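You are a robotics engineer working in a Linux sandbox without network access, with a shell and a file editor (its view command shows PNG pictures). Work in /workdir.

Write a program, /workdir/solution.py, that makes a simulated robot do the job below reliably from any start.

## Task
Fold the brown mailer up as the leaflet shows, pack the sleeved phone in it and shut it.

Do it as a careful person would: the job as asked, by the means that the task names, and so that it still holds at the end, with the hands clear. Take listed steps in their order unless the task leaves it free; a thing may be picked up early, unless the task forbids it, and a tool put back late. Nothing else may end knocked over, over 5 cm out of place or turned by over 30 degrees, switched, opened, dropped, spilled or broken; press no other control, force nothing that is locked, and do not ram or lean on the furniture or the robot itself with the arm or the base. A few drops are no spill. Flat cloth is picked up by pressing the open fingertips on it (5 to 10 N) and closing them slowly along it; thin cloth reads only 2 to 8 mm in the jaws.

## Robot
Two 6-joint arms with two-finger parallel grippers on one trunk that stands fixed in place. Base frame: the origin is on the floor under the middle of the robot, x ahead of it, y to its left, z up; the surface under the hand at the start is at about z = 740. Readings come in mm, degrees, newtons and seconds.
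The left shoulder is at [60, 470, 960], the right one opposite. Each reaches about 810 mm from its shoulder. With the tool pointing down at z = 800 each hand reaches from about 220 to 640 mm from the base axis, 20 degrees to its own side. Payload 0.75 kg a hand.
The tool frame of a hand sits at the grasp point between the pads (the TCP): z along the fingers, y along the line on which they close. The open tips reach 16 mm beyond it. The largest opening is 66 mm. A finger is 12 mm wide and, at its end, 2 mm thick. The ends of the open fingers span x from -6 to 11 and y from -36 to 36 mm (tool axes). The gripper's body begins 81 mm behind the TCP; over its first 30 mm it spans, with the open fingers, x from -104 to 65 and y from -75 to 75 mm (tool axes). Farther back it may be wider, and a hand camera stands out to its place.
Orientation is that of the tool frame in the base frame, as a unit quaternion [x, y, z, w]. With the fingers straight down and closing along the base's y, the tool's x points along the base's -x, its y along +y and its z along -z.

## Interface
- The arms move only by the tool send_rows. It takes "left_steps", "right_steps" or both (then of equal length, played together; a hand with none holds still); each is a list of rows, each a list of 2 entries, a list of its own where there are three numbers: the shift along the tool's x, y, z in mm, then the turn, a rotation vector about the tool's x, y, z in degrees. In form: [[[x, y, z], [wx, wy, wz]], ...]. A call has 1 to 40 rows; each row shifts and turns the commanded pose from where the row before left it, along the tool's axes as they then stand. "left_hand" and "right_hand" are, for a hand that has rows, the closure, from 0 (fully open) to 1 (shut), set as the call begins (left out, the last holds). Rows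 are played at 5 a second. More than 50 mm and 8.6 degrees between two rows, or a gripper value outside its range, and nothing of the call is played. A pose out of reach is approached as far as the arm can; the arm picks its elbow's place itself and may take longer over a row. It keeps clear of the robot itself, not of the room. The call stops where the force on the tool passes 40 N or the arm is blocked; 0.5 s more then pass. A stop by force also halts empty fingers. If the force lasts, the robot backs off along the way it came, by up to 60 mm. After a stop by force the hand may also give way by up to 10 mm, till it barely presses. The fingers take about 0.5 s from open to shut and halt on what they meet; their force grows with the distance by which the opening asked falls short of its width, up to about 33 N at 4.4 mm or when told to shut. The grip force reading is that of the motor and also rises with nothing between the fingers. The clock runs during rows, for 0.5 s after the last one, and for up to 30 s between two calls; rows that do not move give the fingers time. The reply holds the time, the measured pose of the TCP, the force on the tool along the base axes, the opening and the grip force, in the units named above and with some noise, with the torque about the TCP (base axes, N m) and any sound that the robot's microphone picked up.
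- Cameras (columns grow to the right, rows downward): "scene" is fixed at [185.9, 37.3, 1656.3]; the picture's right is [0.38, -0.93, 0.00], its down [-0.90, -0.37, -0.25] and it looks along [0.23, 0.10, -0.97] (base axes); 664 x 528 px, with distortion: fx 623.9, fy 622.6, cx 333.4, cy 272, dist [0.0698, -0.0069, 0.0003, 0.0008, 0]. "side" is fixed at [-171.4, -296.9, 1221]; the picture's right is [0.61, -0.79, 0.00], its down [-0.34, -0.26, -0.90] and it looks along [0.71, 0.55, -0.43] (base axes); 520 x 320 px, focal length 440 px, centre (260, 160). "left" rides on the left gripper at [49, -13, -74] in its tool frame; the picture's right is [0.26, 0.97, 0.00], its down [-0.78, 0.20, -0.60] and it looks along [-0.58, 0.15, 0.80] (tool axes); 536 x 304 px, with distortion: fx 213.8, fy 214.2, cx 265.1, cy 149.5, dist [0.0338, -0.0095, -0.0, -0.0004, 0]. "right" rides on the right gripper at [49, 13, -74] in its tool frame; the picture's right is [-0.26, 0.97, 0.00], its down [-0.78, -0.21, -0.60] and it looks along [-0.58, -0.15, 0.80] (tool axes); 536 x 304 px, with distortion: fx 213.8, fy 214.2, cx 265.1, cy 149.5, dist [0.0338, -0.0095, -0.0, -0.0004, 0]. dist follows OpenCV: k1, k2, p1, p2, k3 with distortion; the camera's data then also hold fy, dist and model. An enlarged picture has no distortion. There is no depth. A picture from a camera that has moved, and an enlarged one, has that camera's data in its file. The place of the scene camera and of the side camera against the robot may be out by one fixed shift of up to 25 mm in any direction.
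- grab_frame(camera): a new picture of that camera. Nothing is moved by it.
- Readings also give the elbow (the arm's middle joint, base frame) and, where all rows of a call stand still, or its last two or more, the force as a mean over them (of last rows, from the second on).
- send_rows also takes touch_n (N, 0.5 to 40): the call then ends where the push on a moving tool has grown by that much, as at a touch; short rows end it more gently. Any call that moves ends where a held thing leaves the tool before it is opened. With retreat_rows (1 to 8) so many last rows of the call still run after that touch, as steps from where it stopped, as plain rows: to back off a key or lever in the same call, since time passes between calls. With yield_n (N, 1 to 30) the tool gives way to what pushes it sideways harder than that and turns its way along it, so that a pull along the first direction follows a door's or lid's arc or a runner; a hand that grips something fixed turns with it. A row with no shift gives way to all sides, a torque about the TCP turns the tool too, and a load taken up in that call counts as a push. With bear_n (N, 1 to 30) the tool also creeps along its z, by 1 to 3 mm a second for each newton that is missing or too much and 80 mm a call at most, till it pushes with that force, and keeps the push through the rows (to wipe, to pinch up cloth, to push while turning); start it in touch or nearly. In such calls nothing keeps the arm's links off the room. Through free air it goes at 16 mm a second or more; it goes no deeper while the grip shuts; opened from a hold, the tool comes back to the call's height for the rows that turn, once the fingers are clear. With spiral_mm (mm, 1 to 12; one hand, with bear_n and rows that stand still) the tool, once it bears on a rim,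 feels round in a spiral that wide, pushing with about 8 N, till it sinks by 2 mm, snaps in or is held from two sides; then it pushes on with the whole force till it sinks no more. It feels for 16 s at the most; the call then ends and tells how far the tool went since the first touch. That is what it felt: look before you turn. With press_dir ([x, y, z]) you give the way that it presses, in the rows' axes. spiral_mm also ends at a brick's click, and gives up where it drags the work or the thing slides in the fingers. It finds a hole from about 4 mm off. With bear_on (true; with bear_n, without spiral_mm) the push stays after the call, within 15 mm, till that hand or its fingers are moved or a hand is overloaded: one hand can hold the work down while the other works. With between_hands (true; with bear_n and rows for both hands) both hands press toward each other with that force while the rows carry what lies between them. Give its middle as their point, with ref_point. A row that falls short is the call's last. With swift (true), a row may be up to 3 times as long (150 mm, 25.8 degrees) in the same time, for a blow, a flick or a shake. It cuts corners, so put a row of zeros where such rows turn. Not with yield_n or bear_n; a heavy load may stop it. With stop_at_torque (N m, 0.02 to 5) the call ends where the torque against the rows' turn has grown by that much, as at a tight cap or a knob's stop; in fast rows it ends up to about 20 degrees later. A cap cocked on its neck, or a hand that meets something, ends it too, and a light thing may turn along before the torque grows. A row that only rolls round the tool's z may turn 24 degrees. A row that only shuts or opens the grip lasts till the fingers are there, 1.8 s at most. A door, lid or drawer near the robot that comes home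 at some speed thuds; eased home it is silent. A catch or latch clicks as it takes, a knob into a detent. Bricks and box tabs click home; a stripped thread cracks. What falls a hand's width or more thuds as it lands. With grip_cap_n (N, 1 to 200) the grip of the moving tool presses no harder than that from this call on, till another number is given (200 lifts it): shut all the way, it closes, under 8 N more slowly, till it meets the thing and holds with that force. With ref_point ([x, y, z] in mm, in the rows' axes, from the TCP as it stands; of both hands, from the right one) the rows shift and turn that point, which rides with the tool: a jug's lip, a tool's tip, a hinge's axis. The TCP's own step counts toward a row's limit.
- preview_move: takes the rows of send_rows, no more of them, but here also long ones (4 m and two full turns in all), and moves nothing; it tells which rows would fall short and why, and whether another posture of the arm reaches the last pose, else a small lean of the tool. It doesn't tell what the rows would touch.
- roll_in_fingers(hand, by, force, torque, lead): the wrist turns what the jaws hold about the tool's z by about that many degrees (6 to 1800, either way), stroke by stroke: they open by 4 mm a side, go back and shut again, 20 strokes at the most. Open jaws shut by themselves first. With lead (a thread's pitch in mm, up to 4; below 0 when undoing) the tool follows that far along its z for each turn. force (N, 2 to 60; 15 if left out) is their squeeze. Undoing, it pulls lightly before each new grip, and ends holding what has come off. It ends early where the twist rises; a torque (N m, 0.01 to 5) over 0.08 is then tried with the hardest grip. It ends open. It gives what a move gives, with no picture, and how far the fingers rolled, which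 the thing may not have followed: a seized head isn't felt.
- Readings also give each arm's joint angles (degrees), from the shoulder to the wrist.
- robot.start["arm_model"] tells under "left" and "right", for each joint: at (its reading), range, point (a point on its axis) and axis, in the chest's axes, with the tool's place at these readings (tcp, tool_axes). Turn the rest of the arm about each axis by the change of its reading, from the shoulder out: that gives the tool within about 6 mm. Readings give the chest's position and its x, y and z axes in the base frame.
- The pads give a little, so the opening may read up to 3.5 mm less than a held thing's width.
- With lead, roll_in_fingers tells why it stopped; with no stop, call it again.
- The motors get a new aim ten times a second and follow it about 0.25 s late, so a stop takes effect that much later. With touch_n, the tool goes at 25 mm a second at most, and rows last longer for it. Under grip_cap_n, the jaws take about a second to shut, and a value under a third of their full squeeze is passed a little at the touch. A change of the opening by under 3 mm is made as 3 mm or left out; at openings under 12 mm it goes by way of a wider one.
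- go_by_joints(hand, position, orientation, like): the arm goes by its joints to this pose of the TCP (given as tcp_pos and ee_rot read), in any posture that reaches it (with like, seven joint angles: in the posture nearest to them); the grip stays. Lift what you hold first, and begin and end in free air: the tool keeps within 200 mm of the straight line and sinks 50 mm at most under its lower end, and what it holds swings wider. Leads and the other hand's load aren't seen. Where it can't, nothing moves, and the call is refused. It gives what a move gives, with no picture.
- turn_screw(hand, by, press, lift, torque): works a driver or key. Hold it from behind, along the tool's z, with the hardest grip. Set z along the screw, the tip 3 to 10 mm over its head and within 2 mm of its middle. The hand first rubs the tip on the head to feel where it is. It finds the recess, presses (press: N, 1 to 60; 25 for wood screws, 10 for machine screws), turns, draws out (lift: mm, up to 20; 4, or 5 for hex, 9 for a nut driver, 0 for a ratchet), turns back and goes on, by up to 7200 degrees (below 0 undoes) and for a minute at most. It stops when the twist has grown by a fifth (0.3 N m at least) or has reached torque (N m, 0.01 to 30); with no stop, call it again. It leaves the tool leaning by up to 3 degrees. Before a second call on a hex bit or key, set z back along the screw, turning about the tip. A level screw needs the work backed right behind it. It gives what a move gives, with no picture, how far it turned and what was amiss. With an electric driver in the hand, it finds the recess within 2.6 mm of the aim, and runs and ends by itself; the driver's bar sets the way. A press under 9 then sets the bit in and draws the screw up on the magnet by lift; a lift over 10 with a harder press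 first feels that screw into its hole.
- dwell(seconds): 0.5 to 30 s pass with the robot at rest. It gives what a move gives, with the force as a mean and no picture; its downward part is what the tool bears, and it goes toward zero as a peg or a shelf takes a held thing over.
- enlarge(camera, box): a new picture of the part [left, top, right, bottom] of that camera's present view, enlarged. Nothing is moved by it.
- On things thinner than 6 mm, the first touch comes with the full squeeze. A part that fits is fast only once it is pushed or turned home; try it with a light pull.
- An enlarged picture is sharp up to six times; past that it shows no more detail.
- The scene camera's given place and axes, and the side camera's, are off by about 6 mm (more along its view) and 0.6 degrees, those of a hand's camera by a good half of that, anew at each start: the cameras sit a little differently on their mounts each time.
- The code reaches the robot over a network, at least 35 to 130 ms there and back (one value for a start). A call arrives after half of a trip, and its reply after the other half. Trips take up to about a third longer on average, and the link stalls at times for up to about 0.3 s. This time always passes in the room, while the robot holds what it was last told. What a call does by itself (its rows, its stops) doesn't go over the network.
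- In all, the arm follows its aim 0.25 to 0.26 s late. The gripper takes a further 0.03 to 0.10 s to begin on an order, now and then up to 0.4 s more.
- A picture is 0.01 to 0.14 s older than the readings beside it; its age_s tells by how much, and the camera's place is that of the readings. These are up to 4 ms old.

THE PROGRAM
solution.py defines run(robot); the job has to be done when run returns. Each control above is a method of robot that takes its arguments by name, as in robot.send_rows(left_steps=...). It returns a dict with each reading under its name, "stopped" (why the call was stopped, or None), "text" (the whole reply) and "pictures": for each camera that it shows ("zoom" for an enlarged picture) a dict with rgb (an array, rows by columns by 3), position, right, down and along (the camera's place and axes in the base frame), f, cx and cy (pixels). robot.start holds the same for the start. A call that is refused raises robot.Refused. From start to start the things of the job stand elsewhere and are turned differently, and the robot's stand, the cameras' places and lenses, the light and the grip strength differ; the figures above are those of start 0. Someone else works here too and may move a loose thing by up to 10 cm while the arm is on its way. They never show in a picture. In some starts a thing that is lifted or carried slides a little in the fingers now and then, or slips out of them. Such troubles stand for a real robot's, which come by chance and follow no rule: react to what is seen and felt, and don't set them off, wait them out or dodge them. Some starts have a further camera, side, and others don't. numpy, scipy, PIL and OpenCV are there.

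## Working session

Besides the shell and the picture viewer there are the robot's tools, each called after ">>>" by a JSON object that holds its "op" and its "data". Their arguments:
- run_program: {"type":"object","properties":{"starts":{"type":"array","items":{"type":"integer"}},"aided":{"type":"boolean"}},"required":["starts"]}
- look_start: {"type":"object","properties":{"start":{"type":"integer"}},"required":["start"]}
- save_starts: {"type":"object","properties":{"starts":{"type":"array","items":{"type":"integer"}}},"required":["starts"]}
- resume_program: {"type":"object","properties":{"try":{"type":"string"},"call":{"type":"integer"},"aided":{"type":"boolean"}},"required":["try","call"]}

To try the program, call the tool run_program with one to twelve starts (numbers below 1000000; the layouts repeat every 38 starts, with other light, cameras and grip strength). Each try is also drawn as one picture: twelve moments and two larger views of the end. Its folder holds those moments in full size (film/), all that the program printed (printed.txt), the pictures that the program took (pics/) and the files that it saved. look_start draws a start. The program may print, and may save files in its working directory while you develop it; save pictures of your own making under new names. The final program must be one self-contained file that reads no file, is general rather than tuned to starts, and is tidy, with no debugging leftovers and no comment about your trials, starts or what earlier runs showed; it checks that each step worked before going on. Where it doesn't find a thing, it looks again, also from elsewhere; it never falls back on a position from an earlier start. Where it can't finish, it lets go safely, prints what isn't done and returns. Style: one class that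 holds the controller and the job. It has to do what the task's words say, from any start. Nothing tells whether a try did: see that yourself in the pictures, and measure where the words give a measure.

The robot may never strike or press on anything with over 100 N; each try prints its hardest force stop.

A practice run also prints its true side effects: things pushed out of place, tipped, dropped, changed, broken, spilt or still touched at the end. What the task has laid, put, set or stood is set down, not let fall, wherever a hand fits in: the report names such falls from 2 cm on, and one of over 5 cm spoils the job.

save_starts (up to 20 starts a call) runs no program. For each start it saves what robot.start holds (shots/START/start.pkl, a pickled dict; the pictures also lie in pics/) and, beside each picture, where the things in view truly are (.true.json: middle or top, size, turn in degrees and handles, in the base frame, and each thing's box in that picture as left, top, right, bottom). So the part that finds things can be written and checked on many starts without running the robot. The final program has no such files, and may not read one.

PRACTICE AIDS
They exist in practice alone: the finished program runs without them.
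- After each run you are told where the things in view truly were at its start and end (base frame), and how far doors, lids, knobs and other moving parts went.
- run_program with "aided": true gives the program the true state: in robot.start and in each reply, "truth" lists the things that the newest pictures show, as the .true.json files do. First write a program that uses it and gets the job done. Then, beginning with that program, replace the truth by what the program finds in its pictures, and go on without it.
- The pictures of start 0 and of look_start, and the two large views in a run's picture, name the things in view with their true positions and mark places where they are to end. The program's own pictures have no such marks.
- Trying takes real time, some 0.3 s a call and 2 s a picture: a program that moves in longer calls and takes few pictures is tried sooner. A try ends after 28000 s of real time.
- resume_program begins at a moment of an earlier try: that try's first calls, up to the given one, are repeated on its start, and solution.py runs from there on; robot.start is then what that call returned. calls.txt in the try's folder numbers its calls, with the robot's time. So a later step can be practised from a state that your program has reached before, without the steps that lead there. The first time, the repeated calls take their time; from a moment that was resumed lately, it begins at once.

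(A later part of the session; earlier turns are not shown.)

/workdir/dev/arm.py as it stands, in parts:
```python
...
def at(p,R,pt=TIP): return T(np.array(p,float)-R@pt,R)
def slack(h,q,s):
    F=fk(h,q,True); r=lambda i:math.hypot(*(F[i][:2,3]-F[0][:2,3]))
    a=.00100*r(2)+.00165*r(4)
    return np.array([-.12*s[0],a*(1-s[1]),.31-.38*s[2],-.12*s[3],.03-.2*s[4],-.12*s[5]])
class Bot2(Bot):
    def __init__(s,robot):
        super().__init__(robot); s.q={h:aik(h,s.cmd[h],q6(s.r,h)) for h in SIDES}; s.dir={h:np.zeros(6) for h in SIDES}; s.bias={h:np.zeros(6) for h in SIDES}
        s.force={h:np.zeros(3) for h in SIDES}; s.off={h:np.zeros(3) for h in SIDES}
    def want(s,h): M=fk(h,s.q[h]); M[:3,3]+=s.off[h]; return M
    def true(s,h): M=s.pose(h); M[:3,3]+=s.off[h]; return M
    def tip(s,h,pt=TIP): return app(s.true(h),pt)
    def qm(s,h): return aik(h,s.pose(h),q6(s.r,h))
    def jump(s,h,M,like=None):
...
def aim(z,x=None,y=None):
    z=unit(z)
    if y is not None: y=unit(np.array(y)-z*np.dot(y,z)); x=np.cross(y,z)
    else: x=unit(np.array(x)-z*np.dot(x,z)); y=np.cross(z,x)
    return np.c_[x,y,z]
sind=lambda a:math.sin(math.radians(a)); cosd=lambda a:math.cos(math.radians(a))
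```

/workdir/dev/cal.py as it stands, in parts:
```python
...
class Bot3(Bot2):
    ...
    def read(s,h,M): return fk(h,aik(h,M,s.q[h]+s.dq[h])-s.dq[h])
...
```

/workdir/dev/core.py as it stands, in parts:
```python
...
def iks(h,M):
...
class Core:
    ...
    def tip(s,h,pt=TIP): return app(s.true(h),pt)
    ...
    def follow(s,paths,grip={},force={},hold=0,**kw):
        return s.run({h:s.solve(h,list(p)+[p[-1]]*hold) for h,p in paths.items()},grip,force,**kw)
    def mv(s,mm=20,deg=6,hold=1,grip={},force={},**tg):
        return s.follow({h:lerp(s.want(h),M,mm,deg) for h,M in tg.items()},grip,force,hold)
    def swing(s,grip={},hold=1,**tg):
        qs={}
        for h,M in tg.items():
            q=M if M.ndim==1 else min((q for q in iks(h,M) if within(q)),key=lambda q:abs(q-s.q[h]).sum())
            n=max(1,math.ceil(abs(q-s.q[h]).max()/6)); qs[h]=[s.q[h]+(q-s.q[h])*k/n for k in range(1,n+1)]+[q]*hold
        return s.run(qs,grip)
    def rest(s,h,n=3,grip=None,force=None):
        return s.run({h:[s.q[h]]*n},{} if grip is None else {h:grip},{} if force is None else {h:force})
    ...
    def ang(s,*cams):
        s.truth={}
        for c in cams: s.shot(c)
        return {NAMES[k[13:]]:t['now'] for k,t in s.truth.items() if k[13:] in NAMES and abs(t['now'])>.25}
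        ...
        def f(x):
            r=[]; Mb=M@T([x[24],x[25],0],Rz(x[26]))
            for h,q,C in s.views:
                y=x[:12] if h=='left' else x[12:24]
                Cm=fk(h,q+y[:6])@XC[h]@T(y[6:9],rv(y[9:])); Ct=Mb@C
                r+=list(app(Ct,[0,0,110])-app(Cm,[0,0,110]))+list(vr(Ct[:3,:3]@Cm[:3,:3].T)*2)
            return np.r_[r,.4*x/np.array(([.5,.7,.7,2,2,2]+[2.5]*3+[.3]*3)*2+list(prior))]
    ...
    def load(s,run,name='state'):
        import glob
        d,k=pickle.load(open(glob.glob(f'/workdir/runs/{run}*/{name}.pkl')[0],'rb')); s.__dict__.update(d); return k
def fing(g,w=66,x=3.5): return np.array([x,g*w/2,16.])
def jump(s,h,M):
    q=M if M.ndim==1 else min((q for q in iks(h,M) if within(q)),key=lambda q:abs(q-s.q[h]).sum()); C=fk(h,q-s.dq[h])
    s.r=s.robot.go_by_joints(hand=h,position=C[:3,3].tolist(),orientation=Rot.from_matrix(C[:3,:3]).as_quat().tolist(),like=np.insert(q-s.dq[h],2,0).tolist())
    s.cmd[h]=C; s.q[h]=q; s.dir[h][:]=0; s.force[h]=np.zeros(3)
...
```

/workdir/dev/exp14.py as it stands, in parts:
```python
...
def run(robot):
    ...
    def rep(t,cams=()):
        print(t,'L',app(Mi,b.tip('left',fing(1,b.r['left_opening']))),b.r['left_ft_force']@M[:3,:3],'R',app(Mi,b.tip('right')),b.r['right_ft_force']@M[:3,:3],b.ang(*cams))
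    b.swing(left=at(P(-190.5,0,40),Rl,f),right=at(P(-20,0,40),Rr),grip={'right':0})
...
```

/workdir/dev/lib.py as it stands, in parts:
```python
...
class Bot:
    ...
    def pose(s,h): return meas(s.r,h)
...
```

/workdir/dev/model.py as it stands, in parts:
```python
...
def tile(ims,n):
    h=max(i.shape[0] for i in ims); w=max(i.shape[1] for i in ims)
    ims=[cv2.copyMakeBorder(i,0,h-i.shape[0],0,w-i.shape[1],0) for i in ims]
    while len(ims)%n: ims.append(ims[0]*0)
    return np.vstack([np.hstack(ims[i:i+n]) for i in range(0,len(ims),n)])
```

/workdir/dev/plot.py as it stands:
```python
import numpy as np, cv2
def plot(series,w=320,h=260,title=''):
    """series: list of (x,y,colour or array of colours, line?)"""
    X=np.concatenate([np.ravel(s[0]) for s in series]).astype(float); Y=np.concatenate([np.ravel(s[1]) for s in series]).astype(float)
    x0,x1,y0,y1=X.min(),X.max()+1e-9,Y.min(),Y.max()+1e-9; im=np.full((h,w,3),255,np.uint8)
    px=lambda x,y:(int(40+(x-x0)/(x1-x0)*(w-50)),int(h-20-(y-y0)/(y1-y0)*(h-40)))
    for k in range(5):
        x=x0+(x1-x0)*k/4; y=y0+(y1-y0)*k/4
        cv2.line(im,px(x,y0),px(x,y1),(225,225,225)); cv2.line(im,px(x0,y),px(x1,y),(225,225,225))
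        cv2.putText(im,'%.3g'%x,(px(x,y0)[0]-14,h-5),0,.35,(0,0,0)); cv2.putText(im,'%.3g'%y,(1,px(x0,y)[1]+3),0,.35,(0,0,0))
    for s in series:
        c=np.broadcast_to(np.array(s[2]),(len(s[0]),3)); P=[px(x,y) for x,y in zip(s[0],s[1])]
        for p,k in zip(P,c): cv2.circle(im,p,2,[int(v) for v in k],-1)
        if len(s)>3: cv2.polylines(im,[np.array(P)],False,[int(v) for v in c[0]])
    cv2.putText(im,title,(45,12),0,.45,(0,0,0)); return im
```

View /workdir/v.png

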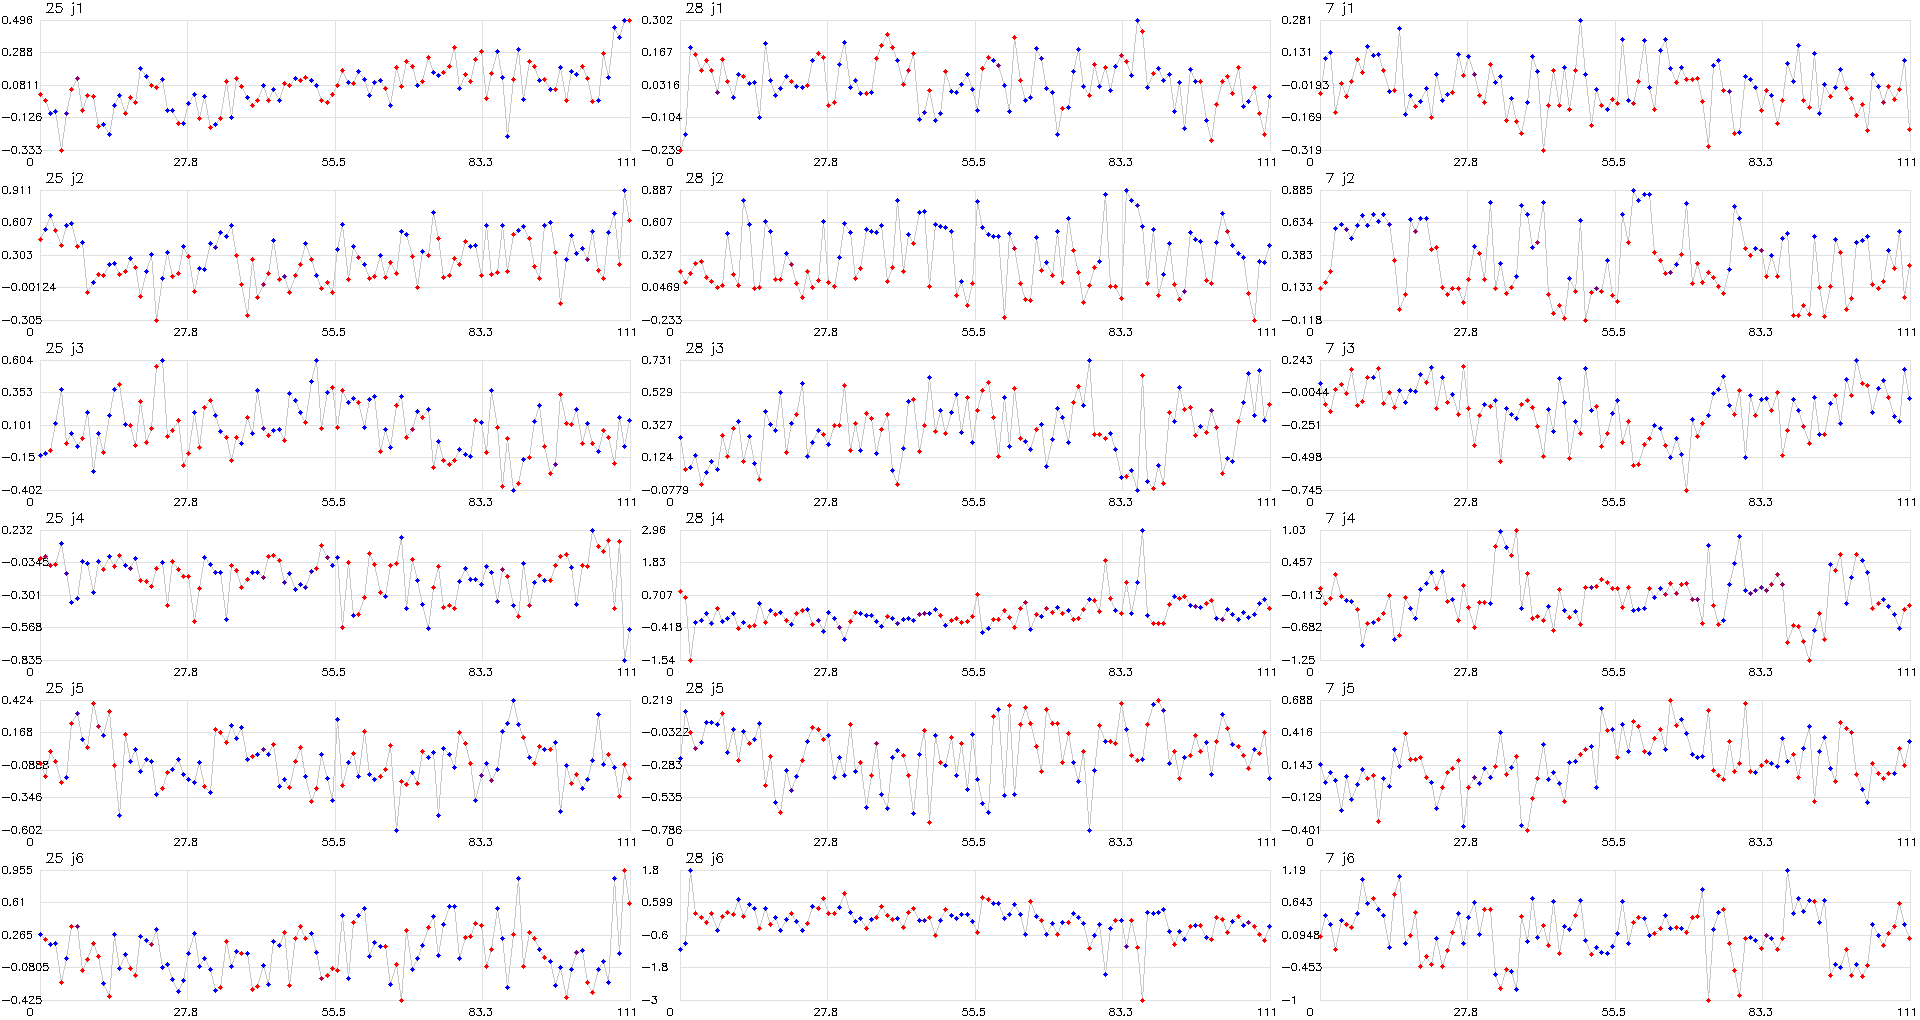

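```bash
cd /workdir/dev && cat > t_fr3.py <<'EOF'
from core import *
from plot import plot
np.set_printoptions(precision=3)
ALL=[]
for st in (25,28,7):
  for h in SIDES:
    L=pickle.load(open(f'/workdir/runs/016_start{st}/L.pkl','rb')); ALL.append([x for x in L if x['h']==h])
def feat(x):
    F=fk(x['h'],x['q'],True); r=lambda i:math.hypot(*(F[i][:2,3]-F[0][:2,3]))/1000; d=x['dir']
    return [np.array(v) for v in ([d[0]],[d[1],d[1]*r(2),d[1]*r(4),1,r(2),r(4)],[d[2],d[2]*(r(4)-r(2)),1,r(4)-r(2)],[d[3]],[d[4],1],[d[5]])]
l=sum(ALL,[]); c=[]
for j in range(6):
    A=np.array([feat(x)[j] for x in l]); e=np.array([x['q'][j]-x['qc'][j] for x in l]); c.append(np.linalg.lstsq(A,e,rcond=None)[0]); print(j+1,c[-1],(A@c[-1]-e).std())
ims=[]
for l in ALL:
    E=[]
    for x in l:
        q=x['qc']+np.array([f@k for f,k in zip(feat(x),c)]); A=fk(x['h'],x['q']); B=fk(x['h'],q); E.append(np.r_[A[:3,3]-B[:3,3],vr(A[:3,:3]@B[:3,:3].T)])
    E=np.array(E); n=np.arange(len(l)); print(E.std(0),np.diff(E,axis=0).std(0)/1.41)
    for k in (0,3): ims.append(plot([(n,E[:,k+j],col,1) for j,col in enumerate([(0,0,255),(0,160,0),(255,0,0)])],w=800,h=170))
cv2.imwrite('/workdir/v.png',tile(ims,2))
EOF
python3 t_fr3.py
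```

```text
1 [-0.151] 0.12503706829354092
2 [-0.612 -1.843 -0.202  0.21   0.247  2.3  ] 0.18826103093540608
3 [-0.411 -0.009  0.211  0.369] 0.24817709109193625
4 [-0.136] 0.36923278307313373
5 [-0.171  0.024] 0.26029434037387666
6 [-0.17] 0.41145285726130726
[0.811 0.899 1.16  0.166 0.168 0.153] [0.705 0.604 1.031 0.135 0.144 0.125]
[0.749 0.818 1.319 0.143 0.174 0.16 ] [0.632 0.552 1.014 0.117 0.149 0.122]
[0.689 0.693 1.097 0.164 0.195 0.163] [0.604 0.523 1.039 0.133 0.145 0.138]
[0.72  0.714 1.222 0.162 0.165 0.173] [0.658 0.606 1.146 0.147 0.145 0.151]
[0.633 0.651 1.255 0.162 0.166 0.161] [0.52  0.477 0.936 0.122 0.149 0.122]
[0.627 0.568 1.408 0.183 0.181 0.13 ] [0.531 0.509 1.025 0.142 0.151 0.105]
```

View /workdir/v.png

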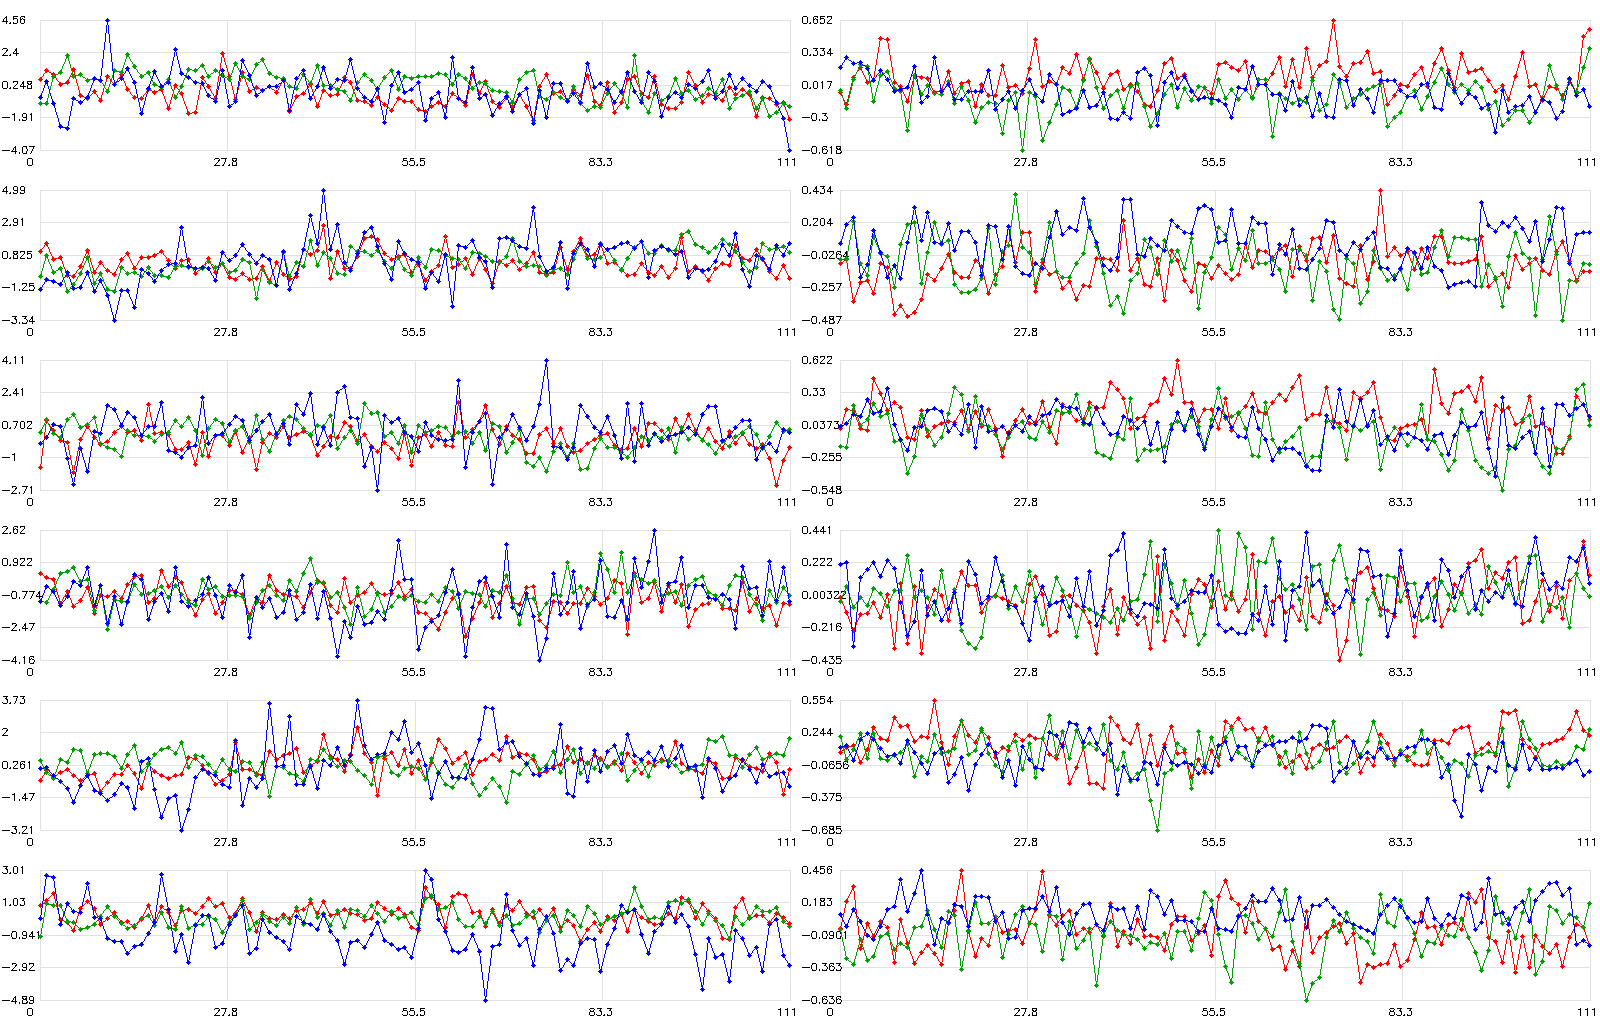

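```bash
cd /workdir && python3 - <<'EOF'
s=open('dev/arm.py').read()
a=s.index("    F=fk(h,q,True); r=lambda i:math.hypot"); b=s.index("class Bot2")
s=s[:a]+"""    F=fk(h,q,True); r2,r4=[math.hypot(*(F[i][:2,3]-F[0][:2,3]))/1000 for i in (2,4)]
    return np.array([0,.21+.25*r2+2.3*r4,.21+.37*(r4-r2),0,.02,0])-s*np.array([.15,.61+1.84*r2+.2*r4,.41,.14,.17,.17])
"""+s[b:]
open('dev/arm.py','w').write(s)
EOF
sed "s/'013'/'015'/" dev/exp14.py > solution.py
```

```text
(no output)
```

>>> {"op": "resume_program", "data": {"try": "015_start25", "call": 32, "aided": true}}

```text
start 25: the program ran to its end; ended at 96 s after 29 calls; force stops 0; side effects: return box is still touched; picture: runs/017_start25/film.png
truly, at the start (base frame, mm): brown mailer middle [374.0, 25.0, 741.0], turned -91.0 degrees; sleeved phone middle [375.0, -280.0, 756.0], turned -137.0 degrees; brown mailer inside top [378.0, 25.0, 743.0], turned -91.0 degrees; brown mailer right inner wall middle [370.0, -142.0, 741.0], turned to 0.0 degrees (shut 90.0, open 0.0); brown mailer right wall top middle [371.0, -117.0, 741.0], turned to 0.0 degrees (shut 90.0, open 0.0); blue parts tray middle [375.0, -280.0, 745.0], turned -137.0 degrees; brown mailer right outer wall middle [371.0, -91.0, 741.0], turned to 0.0 degrees (shut 90.0, open 0.0); brown mailer right front ear middle [296.0, -86.0, 741.0], turned to -0.0 degrees (shut 90.0, open 0.0); brown mailer right back ear middle [446.0, -90.0, 741.0], turned to 0.0 degrees (shut 90.0, open 0.0); brown mailer front wall middle [298.0, 27.0, 741.0], turned to 0.0 degrees (shut 90.0, open 0.0); brown mailer left front ear middle [301.0, 140.0, 741.0], turned to -0.0 degrees (shut 90.0, open 0.0); brown mailer left outer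 wall middle [377.0, 141.0, 741.0], turned to 0.0 degrees (shut 90.0, open 0.0); brown mailer left wall top middle [377.0, 167.0, 741.0], turned to 0.0 degrees (shut 90.0, open 0.0); brown mailer right lid wing middle [525.0, -76.0, 741.0], turned to 0.0 degrees (shut 90.0, open 0.0); brown mailer left inner wall middle [378.0, 192.0, 741.0], turned to 0.0 degrees (shut 90.0, open 0.0); brown mailer back wall middle [451.0, 23.0, 741.0], turned to -0.0 degrees (shut 90.0, open 0.0)
truly, at the end (base frame, mm): brown mailer middle [374.0, 25.0, 741.0], turned -92.0 degrees; sleeved phone middle [375.0, -280.0, 756.0], turned -137.0 degrees; brown mailer inside top [378.0, 25.0, 743.0], turned -92.0 degrees; brown mailer left inner wall middle [379.0, 191.0, 750.0], turned to -1.4 degrees (shut 90.0, open 0.0); brown mailer left wall top middle [378.0, 167.0, 743.0], turned to 17.1 degrees (shut 90.0, open 0.0); brown mailer left outer wall middle [377.0, 141.0, 742.0], turned to 0.1 degrees (shut 90.0, open 0.0); brown mailer front wall middle [298.0, 27.0, 742.0], turned to 0.1 degrees (shut 90.0, open 0.0); brown mailer back wall middle [451.0, 23.0, 742.0], turned to 0.1 degrees (shut 90.0, open 0.0); brown mailer left back ear middle [453.0, 136.0, 742.0], turned to 0.0 degrees (shut 90.0, open 0.0); brown mailer left front ear middle [302.0, 140.0, 742.0], turned to 0.0 degrees (shut 90.0, open 0.0); brown mailer right outer wall middle [371.0, -91.0, 741.0], turned to 0.0 degrees (shut 90.0, open 0.0); brown mailer right front ear middle [296.0, -86.0, 742.0], turned to 0.0 degrees (shut 90.0, open 0.0); brown mailer right back ear middle [447.0, -90.0, 742.0], turned to 0.0 degrees (shut 90.0, open 0.0); brown mailer right wall top middle [371.0, -117.0, 742.0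], turned to -0.0 degrees (shut 90.0, open 0.0); brown mailer lid middle [526.0, 21.0, 742.0], turned to -0.0 degrees (shut 90.0, open 0.0); brown mailer left lid wing middle [530.0, 119.0, 742.0], turned to -0.0 degrees (shut 90.0, open 0.0)
truly, parts that move: brown mailer right inner wall turns from 90 (shut) to 0 (open) degrees: 0 at the start, 0 to 0 on the way, 0 at the end; brown mailer right wall top turns from 90 (shut) to 0 (open) degrees: 0 at the start, 0 to 0 on the way, -0 at the end; brown mailer right outer wall turns from 90 (shut) to 0 (open) degrees: 0 at the start, 0 to 0 on the way, 0 at the end; brown mailer right front ear turns from 90 (shut) to 0 (open) degrees: -0 at the start, -0 to -0 on the way, 0 at the end; brown mailer right back ear turns from 90 (shut) to 0 (open) degrees: 0 at the start, 0 to 0 on the way, 0 at the end; brown mailer front wall turns from 90 (shut) to 0 (open) degrees: 0 at the start, 0 to 0.1 on the way, 0.1 at the end; brown mailer left front ear turns from 90 (shut) to 0 (open) degrees: -0 at the start, -0 to -0 on the way, 0 at the end; brown mailer left outer wall turns from 90 (shut) to 0 (open) degrees: 0 at the start, 0 to 5.3 on the way, 0.1 at the end
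left y axis [-1.   0.  -0.3] [ 35.6  30.6 109.8  23.   33.1  15.9] [55.8 46.  85.  12.3 21.1 89.1]
above L [-189.3   -2.     4.9] [1.2 1.5 2.5] R [-19.6  -0.5   6.9] [ 3.8 -1.7  2.3] {}
down L [-189.2   -1.8   -0.9] [-0.9  0.2 10.4] R [-21.1   0.3   4.6] [ 7.5 -3.9  7.1] {}
press L [-189.2   -1.7   -0.9] [-0.5 -0.7 10.1] R [-20.6   0.3   4.4] [-5.6  2.9 17.9] {}
ease L [-190.4   -2.     1. ] [ 3.3  5.  -3.4] R [-20.6   0.2   4.4] [-3.5  2.8 19.8] {}
preload L [-188.    -1.4   -0.5] [-12.2  -8.8   7.3] R [-20.4   0.2   4.2] [-2.3  3.2 18.9] {}
4 L [-188.    -1.4    1.6] [-6.2 -2.6 -4. ] R [-20.2   0.1   4.4] [-2.6  2.  21.1] {'outerL': 1.3}
8 L [-188.    -1.3    5.6] [-5.6 -1.9 -4.7] R [-20.2   0.1   4.4] [-2.   2.3 20.3] {'innerL': 0.7, 'topL': 1.1, 'outerL': 2.8}
14 L [-187.1   -1.3   12. ] [-7.6 -2.1 -4.5] R [-20.1   0.1   4.4] [-2.5  2.4 20.6] {'innerL': 3.1, 'topL': 3.7, 'outerL': 4.3}
20 L [-185.9   -1.2   17.4] [-8.2 -1.5 -3.2] R [-20.    0.2   4.3] [-1.6  1.7 21.4] {'innerL': 5.9, 'topL': 6.4, 'outerL': 4.7}
28 L [-182.8   -0.8   26.4] [-7.1 -2.7 -2.3] R [-19.8   0.3   4.3] [-2.   1.6 20.4] {'innerL': 11.2, 'topL': 11.9, 'outerL': 5.3}
36 L [-176.9   -0.8   34. ] [-7.3 -3.8 -2.5] R [-19.8   0.3   4.3] [-1.6  1.3 20.2] {'innerL': 14.7, 'topL': 23.8, 'outerL': 3.0}
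45 L [-167.3   -0.9   42.7] [-5.6 -2.4 -2.7] R [-19.7   0.3   4.4] [-2.1  1.6 20.2] {'innerL': 14.7, 'topL': 41.1, 'outerL': 1.6}
55 L [-155.4    0.    52.5] [-2.5 -1.6 -4.6] R [-19.7   0.3   4.4] [-2.5  1.6 20. ] {'topL': 17.1, 'innerL': -1.5}
away L [-180.3    0.5   40.4] [ 3.8  5.6 -2.6] R [-19.7   0.2   4.4] [-2.1  1.8 19.3] {'innerL': -1.4, 'topL': 17.1}
later L [-180.3    0.5   40.4] [ 3.8  5.6 -2.6] R [-19.7   0.2   4.4] [-2.1  1.8 19.3] {'innerL': -1.4, 'topL': 17.1}
```

```bash
cd /workdir && cat > solution.py <<'EOF'
import sys; sys.path.insert(0,'/workdir/dev')
from core import *
def run(robot):
    b=Core(robot); k=b.load('015'); M=k['M']; P=lambda x,y,z:app(M,[x,y,z]); D=lambda *v:M[:3,:3]@np.array(v,float); Mi=inv(M)
    Rr=aim(D(-.7,0,-.75),x=D(0,-1,0))
    RL=lambda be:aim(D(0,sind(be),-cosd(be)),x=D(1,0,0)); Rl=RL(15); f=fing(1); X=-45
    print('left y axis',Mi[:3,:3]@Rl[:,1],iks('left',at(P(X,-100,0),Rl,f))[0],iks('right',at(P(50,0,0),Rr))[0])
    def rep(t,cams=()):
        print(t,'L',app(Mi,b.tip('left',fing(1,b.r['left_opening']))),b.r['left_ft_force']@M[:3,:3],'R',app(Mi,b.tip('right')),b.ang(*cams))
    L=lambda y,z,R=Rl:at(P(X,y,z),R,f)
    b.swing(left=L(-103,40),right=at(P(50,0,40),Rr),grip={'right':0})
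    b.mv(left=L(-103,6),right=at(P(50,0,10),Rr),mm=10)
    b.mv(left=L(-102,.5),right=at(P(50,0,5),Rr),mm=2,hold=3)
    b.rest('right',4,force=[0,0,-20]); rep('press',['left'])
    b.mv(left=L(-91,1),mm=2); rep('preload',['left'])
    arc=lambda t,r,o=0:(-54-r*cosd(t)-o*sind(t),1+r*sind(t)-o*cosd(t))
    for th in (10,20,30,40,50):
        b.follow({'left':[L(*arc(t,37)) for t in np.linspace(th-8,th,5)]},hold=1); rep(th,['left'])
    b.follow({'left':[L(*arc(t,37+(50-t)*.3)) for t in np.linspace(48,10,12)]+[L(*arc(10,56))]},hold=1); rep('released',['left'])
    R=RL(35); b.mv(left=L(-103,6,R),mm=6)
    prev=25
    for top in (70,90,110,130,150,175):
        path=lambda t:L(*arc(t,36,1.4 if t>60 else 1.4+(60-t)*.15),R)
        b.follow({'left':[path(t) for t in np.arange(prev,top+1,5)]},hold=2); rep(top,['left'])
        b.follow({'left':[path(t) for t in np.arange(top,top-56,-5)]},hold=2); rep('  back',['left']); prev=top-55
        if top==110: robot.dwell(seconds=20); rep('  later',['left'])
EOF
```

```text
(no output)
```

>>> {"op": "resume_program", "data": {"try": "015_start25", "call": 32, "aided": true}}

```text
start 25: the program crashed; ended at 89 s after 19 calls; force stops 0; side effects: return box is still touched; picture: runs/018_start25/film.png
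truly, at the start (base frame, mm): brown mailer middle [374.0, 25.0, 741.0], turned -91.0 degrees; sleeved phone middle [375.0, -280.0, 756.0], turned -137.0 degrees; brown mailer inside top [378.0, 25.0, 743.0], turned -91.0 degrees; brown mailer right inner wall middle [370.0, -142.0, 741.0], turned to 0.0 degrees (shut 90.0, open 0.0); brown mailer right wall top middle [371.0, -117.0, 741.0], turned to 0.0 degrees (shut 90.0, open 0.0); blue parts tray middle [375.0, -280.0, 745.0], turned -137.0 degrees; brown mailer right outer wall middle [371.0, -91.0, 741.0], turned to 0.0 degrees (shut 90.0, open 0.0); brown mailer right front ear middle [296.0, -86.0, 741.0], turned to -0.0 degrees (shut 90.0, open 0.0); brown mailer right back ear middle [446.0, -90.0, 741.0], turned to 0.0 degrees (shut 90.0, open 0.0); brown mailer front wall middle [298.0, 27.0, 741.0], turned to 0.0 degrees (shut 90.0, open 0.0); brown mailer left front ear middle [301.0, 140.0, 741.0], turned to -0.0 degrees (shut 90.0, open 0.0); brown mailer left outer wall middle [377.0, 141.0, 741.0], turned to 0.0 degrees (shut 90.0, open 0.0); brown mailer left wall top middle [377.0, 167.0, 741.0], turned to 0.0 degrees (shut 90.0, open 0.0); brown mailer right lid wing middle [525.0, -76.0, 741.0], turned to 0.0 degrees (shut 90.0, open 0.0); brown mailer left inner wall middle [378.0, 192.0, 741.0], turned to 0.0 degrees (shut 90.0, open 0.0); brown mailer back wall middle [451.0, 23.0, 741.0], turned to -0.0 degrees (shut 90.0, open 0.0)
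truly, at the end (base frame, mm): brown mailer middle [375.0, 25.0, 741.0], turned -92.0 degrees; sleeved phone middle [375.0, -280.0, 756.0], turned -137.0 degrees; brown mailer inside top [379.0, 25.0, 743.0], turned -92.0 degrees; brown mailer right outer wall middle [371.0, -91.0, 741.0], turned to 0.0 degrees (shut 90.0, open 0.0); brown mailer front wall middle [298.0, 27.0, 742.0], turned to 0.4 degrees (shut 90.0, open 0.0); brown mailer left front ear middle [303.0, 140.0, 742.0], turned to 0.0 degrees (shut 90.0, open 0.0); brown mailer right wall top middle [371.0, -117.0, 742.0], turned to -0.0 degrees (shut 90.0, open 0.0); brown mailer right back ear middle [447.0, -90.0, 741.0], turned to 0.0 degrees (shut 90.0, open 0.0); brown mailer right front ear middle [296.0, -86.0, 742.0], turned to 0.0 degrees (shut 90.0, open 0.0); brown mailer back wall middle [451.0, 23.0, 741.0], turned to 0.0 degrees (shut 90.0, open 0.0); brown mailer right inner wall middle [370.0, -142.0, 742.0], turned to -0.0 degrees (shut 90.0, open 0.0); brown mailer left outer wall middle [378.0, 141.0, 741.0], turned to 0.0 degrees (shut 90.0, open 0.0); brown mailer left wall top middle [379.0, 167.0, 742.0], turned to -0.0 degrees (shut 90.0, open 0.0); brown mailer left inner wall middle [379.0, 192.0, 742.0], turned to -0.0 degrees (shut 90.0, open 0.0); brown mailer right lid wing middle [525.0, -77.0, 742.0], turned to 0.0 degrees (shut 90.0, open 0.0); brown mailer lid middle [526.0, 21.0, 742.0], turned to -0.0 degrees (shut 90.0, open 0.0)
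truly, parts that move: brown mailer right inner wall turns from 90 (shut) to 0 (open) degrees: 0 at the start, 0 to 0 on the way, -0 at the end; brown mailer right wall top turns from 90 (shut) to 0 (open) degrees: 0 at the start, 0 to 0 on the way, -0 at the end; brown mailer right outer wall turns from 90 (shut) to 0 (open) degrees: 0 at the start, 0 to 0 on the way, 0 at the end; brown mailer right front ear turns from 90 (shut) to 0 (open) degrees: -0 at the start, -0 to -0 on the way, 0 at the end; brown mailer right back ear turns from 90 (shut) to 0 (open) degrees: 0 at the start, 0 to 0 on the way, 0 at the end; brown mailer front wall turns from 90 (shut) to 0 (open) degrees: 0 at the start, 0 to 3 on the way, 0.4 at the end; brown mailer left front ear turns from 90 (shut) to 0 (open) degrees: -0 at the start, -0 to -0 on the way, 0 at the end; brown mailer left outer wall turns from 90 (shut) to 0 (open) degrees: 0 at the start, 0 to 0 on the way, 0 at the end
left y axis [ 0.  -1.  -0.3] [ 64.2  35.9  98.9 -20.9  40.2 168.5] [ 43.7  43.7  98.9  82.6  29.2 -27.9]
press L [ -44.9 -102.8    1. ] [-5.3 -4.5  4.7] R [50.4 -0.4  4.6] {}
preload L [-44.5 -98.7   1. ] [-7.3 -8.1  5.9] R [50.6 -0.4  4.6] {}
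10 L [-45.1 -97.9   3.5] [-2.7 -6.5 -6.3] R [50.7 -0.3  4.6] {'front': 3.0}
20 L [-45.4 -90.   13.5] [-1.7 -1.6 -4. ] R [50.7 -0.3  4.6] {'front': 0.4}
30 L [-45.  -87.7  18.7] [-1.6 -1.9 -3.2] R [50.8 -0.3  4.7] {'front': 0.4}
40 L [-45.4 -83.8  24.5] [-1.4 -1.1 -3.7] R [50.8 -0.3  4.7] {'front': 0.4}
50 L [-45.5 -79.2  28.8] [-1.3 -1.2 -4.4] R [50.9 -0.3  4.7] {'front': 0.4}
released L [ -43.  -110.1   10.2] [ 4.7  3.6 -3.9] R [50.9 -0.3  4.7] {'front': 0.4}
Traceback (most recent call last):
  File "solution.py", line 20, in run
    R=RL(35); b.mv(left=L(-103,6,R),mm=6)
              ~~~~^^^^^^^^^^^^^^^^^^^^^^^
  File "/workdir/dev/core.py", line 77, in mv
    return s.follow({h:lerp(s.want(h),M,mm,deg) for h,M in tg.items()},grip,force,hold)
           ~~~~~~~~^^^^^^^^^^^^^^^^^^^^^^^^^^^^^^^^^^^^^^^^^^^^^^^^^^^^^^^^^^^^^^^^^^^^
  File "/workdir/dev/core.py", line 75, in follow
    return s.run({h:s.solve(h,list(p)+[p[-1]]*hold) for h,p in paths.items()},grip,force,**kw)
                    ~~~~~~~^^^^^^^^^^^^^^^^^^^^^^^^
  File "/workdir/dev/core.py", line 45, in solve
    if not within(n) or abs(n-q).max()>60: raise Short(f'{h} limit {q} {n}')
                                           ^^^^^^^^^^^^^^^^^^^^^^^^^^^^^^^^^
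core.Short: left limit [ 65.2  33.9 100.  -20.7  41.3 169.2] [ 67.4  33.5 102.  -29.2  39.9 178.1]
```

```bash
cd /workdir && python3 - <<'EOF'
s=open('solution.py').read()
s=s.replace("x=D(1,0,0)); Rl=RL(15); f=fing(1)","x=D(-1,0,0)); Rl=RL(15); f=fing(-1)").replace("fing(1,b.r","fing(-1,b.r")
s=s.replace("b.mv(left=L(-91,1),mm=2)","b.mv(left=L(-99,1),mm=2); b.rest('left',4,force=D(0,14,0))")
s=s.replace("[L(*arc(t,37)) for t in np.linspace(th-8,th,5)]},hold=1)","[L(*arc(t,44.5)) for t in np.linspace(th-8,th,5)]},hold=1,force={'left':D(0,14*cosd(th),-14*sind(th))})")
s=s.replace("[L(*arc(t,37+(50-t)*.3)) for t in np.linspace(48,10,12)]+[L(*arc(10,56))]},hold=1)","[L(*arc(t,44.5)) for t in np.linspace(48,30,6)]},hold=1); b.mv(left=L(*arc(25,56)),mm=3,force={'left':[0,0,0]})")
open('solution.py','w').write(s)
EOF
```

```text
(no output)
```

>>> {"op": "resume_program", "data": {"try": "015_start25", "call": 32, "aided": true}}

```text
start 25: the program ran to its end; ended at 151 s after 48 calls; force stops 1, the hardest at 40 N; side effects: return box is still touched; picture: runs/019_start25/film.png
truly, at the start (base frame, mm): brown mailer middle [374.0, 25.0, 741.0], turned -91.0 degrees; sleeved phone middle [375.0, -280.0, 756.0], turned -137.0 degrees; brown mailer inside top [378.0, 25.0, 743.0], turned -91.0 degrees; brown mailer right inner wall middle [370.0, -142.0, 741.0], turned to 0.0 degrees (shut 90.0, open 0.0); brown mailer right wall top middle [371.0, -117.0, 741.0], turned to 0.0 degrees (shut 90.0, open 0.0); blue parts tray middle [375.0, -280.0, 745.0], turned -137.0 degrees; brown mailer right outer wall middle [371.0, -91.0, 741.0], turned to 0.0 degrees (shut 90.0, open 0.0); brown mailer right front ear middle [296.0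, -86.0, 741.0], turned to -0.0 degrees (shut 90.0, open 0.0); brown mailer right back ear middle [446.0, -90.0, 741.0], turned to 0.0 degrees (shut 90.0, open 0.0); brown mailer front wall middle [298.0, 27.0, 741.0], turned to 0.0 degrees (shut 90.0, open 0.0); brown mailer left front ear middle [301.0, 140.0, 741.0], turned to -0.0 degrees (shut 90.0, open 0.0); brown mailer left outer wall middle [377.0, 141.0, 741.0], turned to 0.0 degrees (shut 90.0, open 0.0); brown mailer left wall top middle [377.0, 167.0, 741.0], turned to 0.0 degrees (shut 90.0, open 0.0); brown mailer right lid wing middle [525.0, -76.0, 741.0], turned to 0.0 degrees (shut 90.0, open 0.0); brown mailer left inner wall middle [378.0, 192.0, 741.0], turned to 0.0 degrees (shut 90.0, open 0.0); brown mailer back wall middle [451.0, 23.0, 741.0], turned to -0.0 degrees (shut 90.0, open 0.0)
truly, at the end (base frame, mm): brown mailer middle [394.0, 19.0, 741.0], turned -106.0 degrees; sleeved phone middle [375.0, -281.0, 756.0], turned -136.0 degrees; brown mailer inside top [398.0, 18.0, 743.0], turned -106.0 degrees; brown mailer right outer wall middle [361.0, -92.0, 742.0], turned to 0.1 degrees (shut 90.0, open 0.0); brown mailer front wall middle [321.0, 40.0, 742.0], turned to 0.1 degrees (shut 90.0, open 0.0); brown mailer right wall top middle [354.0, -117.0, 742.0], turned to 0.0 degrees (shut 90.0, open 0.0); brown mailer right back ear middle [434.0, -111.0, 742.0], turned to 0.3 degrees (shut 90.0, open 0.0); brown mailer right front ear middle [290.0, -68.0, 742.0], turned to 0.9 degrees (shut 90.0, open 0.0); brown mailer back wall middle [468.0, -3.0, 742.0], turned to 0.1 degrees (shut 90.0, open 0.0); brown mailer left front ear middle [354.0, 149.0, 742.0], turned to 0.8 degrees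 (shut 90.0, open 0.0); brown mailer right inner wall middle [347.0, -141.0, 742.0], turned to 0.0 degrees (shut 90.0, open 0.0); brown mailer left outer wall middle [427.0, 130.0, 742.0], turned to 0.4 degrees (shut 90.0, open 0.0); brown mailer left wall top middle [434.0, 155.0, 742.0], turned to -0.0 degrees (shut 90.0, open 0.0); brown mailer left inner wall middle [441.0, 179.0, 742.0], turned to -0.0 degrees (shut 90.0, open 0.0); brown mailer right lid wing middle [514.0, -118.0, 742.0], turned to -0.0 degrees (shut 90.0, open 0.0); brown mailer lid middle [540.0, -24.0, 742.0], turned to -0.1 degrees (shut 90.0, open 0.0)
truly, parts that move: brown mailer right inner wall turns from 90 (shut) to 0 (open) degrees: 0 at the start, 0 to 0 on the way, 0 at the end; brown mailer right wall top turns from 90 (shut) to 0 (open) degrees: 0 at the start, 0 to 0 on the way, 0 at the end; brown mailer right outer wall turns from 90 (shut) to 0 (open) degrees: 0 at the start, 0 to 0.2 on the way, 0.1 at the end; brown mailer right front ear turns from 90 (shut) to 0 (open) degrees: -0 at the start, -0 to 1 on the way, 0.9 at the end; brown mailer right back ear turns from 90 (shut) to 0 (open) degrees: 0 at the start, 0 to 0.3 on the way, 0.3 at the end; brown mailer front wall turns from 90 (shut) to 0 (open) degrees: 0 at the start, 0 to 0.1 on the way, 0.1 at the end; brown mailer left front ear turns from 90 (shut) to 0 (open) degrees: -0 at the start, -0 to 0.9 on the way, 0.8 at the end; brown mailer left outer wall turns from 90 (shut) to 0 (open) degrees: 0 at the start, 0 to 0.4 on the way, 0.4 at the end
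 by 4.0 mm and 5.0 degrees)", 'stops so far': '1, the hardest at 40 N'}
STOPPED None [[0.5, -2.2, 2.3], [-0.6, -0.1, -0.4]]
!! {'left hand out of reach, approached as far as the arm can': "row 1 (row 1: the arm would meet the robot's body; short by 16.0 mm and 7.0 degrees)", 'stops so far': '1, the hardest at 40 N'}
STOPPED None [[1.2, -2.1, 2.3], [-0.3, -0.8, -0.2]]
70 L [ -41.3 -106.8   19.9] [2.1 1.2 2.3] R [52.   3.3  5.3] {'bearR': 0.3, 'fearR': 1.0, 'fearL': 0.9, 'outerL': 0.4, 'bearL': 0.6}
!! {'stops so far': '1, the hardest at 40 N'}
  back L [-43.7 -91.7   3.8] [0.6 0.3 2.3] R [51.9  2.9  5.4] {'bearR': 0.3, 'fearR': 1.0, 'fearL': 0.9, 'outerL': 0.4}
!! {'stops so far': '1, the hardest at 40 N'}
90 L [-45.1 -57.4  37.6] [-4.7 -3.5  2.1] R [51.8  2.8  5.3] {'bearR': 0.3, 'fearR': 0.9, 'fearL': 0.9, 'outerL': 0.4}
!! {'stops so far': '1, the hardest at 40 N'}
  back L [-43.1 -87.3  19.3] [2.2 1.  1.7] R [51.8  2.7  5.3] {'bearR': 0.3, 'fearR': 0.9, 'fearL': 0.9, 'outerL': 0.4}
!! {'stops so far': '1, the hardest at 40 N'}
110 L [-45.4 -44.4  36.9] [-6.2 -2.8  1.3] R [51.7  2.7  5.3] {'bearR': 0.3, 'fearR': 0.9, 'fearL': 0.9, 'outerL': 0.4}
!! {'stops so far': '1, the hardest at 40 N'}
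  back L [-44.2 -78.   31.3] [1.6 0.6 1.9] R [51.7  2.6  5.3] {'bearR': 0.3, 'fearR': 0.9, 'fearL': 0.9, 'outerL': 0.4}
  later L [-44.2 -78.   31.3] [1.6 0.6 1.9] R [51.7  2.6  5.3] {'bearR': 0.3, 'fearR': 0.9, 'fearL': 0.9, 'outerL': 0.4}
!! {'stops so far': '1, the hardest at 40 N'}
130 L [-45.8 -33.   31.1] [-5.1 -3.3  3.3] R [51.7  2.6  5.3] {'bearR': 0.3, 'fearR': 0.9, 'fearL': 0.9, 'outerL': 0.4, 'bearL': 0.6}
!! {'stops so far': '1, the hardest at 40 N'}
  back L [-43.8 -66.2  38.3] [ 6.5  3.8 -3. ] R [51.7  2.6  5.3] {'bearR': 0.3, 'fearR': 0.9, 'fearL': 0.9, 'outerL': 0.4}
!! {'stops so far': '1, the hardest at 40 N'}
150 L [-45.8 -24.9  22.2] [-5.  -3.7  2.6] R [51.7  2.5  5.3] {'bearR': 0.3, 'fearR': 0.9, 'fearL': 0.8, 'outerL': 0.4, 'bearL': 0.6}
!! {'stops so far': '1, the hardest at 40 N'}
  back L [-44.5 -53.8  39.7] [ 6.2  3.8 -3.2] R [51.7  2.5  5.3] {'bearR': 0.3, 'fearR': 0.9, 'fearL': 0.8, 'outerL': 0.4}
!! {'stops so far': '1, the hardest at 40 N'}
175 L [-45.3 -19.8   7.1] [-4.8 -3.3  2.9] R [51.6  2.5  5.3] {'outerL': 0.4, 'fearL': 0.8, 'bearR': 0.3, 'fearR': 0.9, 'bearL': 0.6}
!! {'stops so far': '1, the hardest at 40 N'}
  back L [-44.3 -38.7  35. ] [ 6.5  4.2 -3.8] R [51.6  2.5  5.3] {'bearR': 0.3, 'fearR': 0.9, 'fearL': 0.8, 'outerL': 0.4}
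```

```bash
cd /workdir && head -c 2500 runs/019_start25/printed.txt
```

```text
left y axis [-0.   1.   0.3] [ 64.6  36.7  97.2 -20.6  41.1 -11.5] [ 43.7  43.7  98.9  82.6  29.2 -27.9]
press L [ -45.8 -103.4    1. ] [-9.1 -6.3  7.2] R [50.2  0.1  4.4] {}
!! {'stops so far': '1, the hardest at 40 N', 'stopped in row 3 (right hand)': 'the force on the tool passed its limit at 40 N (the readings are from after the stop); the commanded pose is now the measured one'}
STOPPED stopped in row 3 (right hand): the force on the tool passed its limit at 40 N (the readings are from after the stop); the commanded pose is now the measured one [[1.4, -3.1, -0.4], [0.9, -4.7, 4.6]]
preload L [-50.5 -87.1   1.4] [ 3.1  1.5 -0.4] R [55.6  8.2  4.9] {'fearL': 0.9, 'bearR': 0.3, 'fearR': 1.0, 'outerL': 0.4}
!! {'stops so far': '1, the hardest at 40 N'}
10 L [-78.2 -25.1  24.2] [-1.3 -1.5 -3.7] R [54.   6.1  5.4] {'fearL': 0.9, 'outerL': 0.4, 'bearR': 0.3, 'fearR': 1.0, 'bearL': 0.6}
!! {'stops so far': '1, the hardest at 40 N'}
20 L [-77.8 -27.5  28.4] [-0.3  0.2 -4.1] R [52.9  4.7  5.4] {'fearL': 0.9, 'outerL': 0.4, 'bearR': 0.3, 'fearR': 1.0, 'bearL': 0.6}
!! {'stops so far': '1, the hardest at 40 N'}
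30 L [-76.8 -31.9  32.2] [-0.9 -0.9 -4.2] R [52.6  4.2  5.4] {'fearL': 0.9, 'outerL': 0.4, 'bearR': 0.3, 'fearR': 1.0, 'bearL': 0.6}
!! {'stops so far': '1, the hardest at 40 N'}
40 L [-74.4 -37.4  34.3] [-1.8 -1.1 -4. ] R [52.4  3.8  5.3] {'fearL': 0.9, 'bearR': 0.3, 'outerL': 0.4, 'fearR': 1.0, 'bearL': 0.6}
!! {'stops so far': '1, the hardest at 40 N'}
50 L [-71.3 -42.4  36.3] [-1.6 -0.2 -4. ] R [52.2  3.7  5.3] {'fearL': 0.9, 'bearR': 0.3, 'fearR': 1.0, 'outerL': 0.4, 'bearL': 0.6}
!! {'stops so far': '1, the hardest at 40 N'}
!! {'stops so far': '1, the hardest at 40 N'}
released L [ -39.6 -106.1   32.9] [ 6.6  3.3 -3.7] R [52.1  3.4  5.3] {'bearR': 0.3, 'fearR': 1.0, 'fearL': 0.9, 'outerL': 0.4, 'bearL': 0.6}
!! {'left hand out of reach, approached as far as the arm can': "row 4 (row 4: the arm would meet the robot's body; short by 4.0 mm and 5.0 degrees)", 'stops so far': '1, the hardest at 40 N'}
STOPPED None [[0.5, -2.2, 2.3], [-0.6, -0.1, -0.4]]
!! {'left hand out of reach, approached as far as the arm can': "row 1 (row 1: the arm would meet the robot's body; short by 16.0 mm and 7.0 degrees)", 'stops so far': '1, the hardest at 40 N'}
STOPPED None [[1.2, -2.1, 2.3], [-0.3, -0.8, -0.2]]
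70 L [ -41.3 -106.8   19.9] [2.1 1.2 2.3] R [52.   3.3  5.3] {'bearR': 0.3, 'fearR': 1.0, 'fearL': 0.9, 'outerL': 0.4, 'bearL': 0.6}
!! {'stops so far': '1, the h
```

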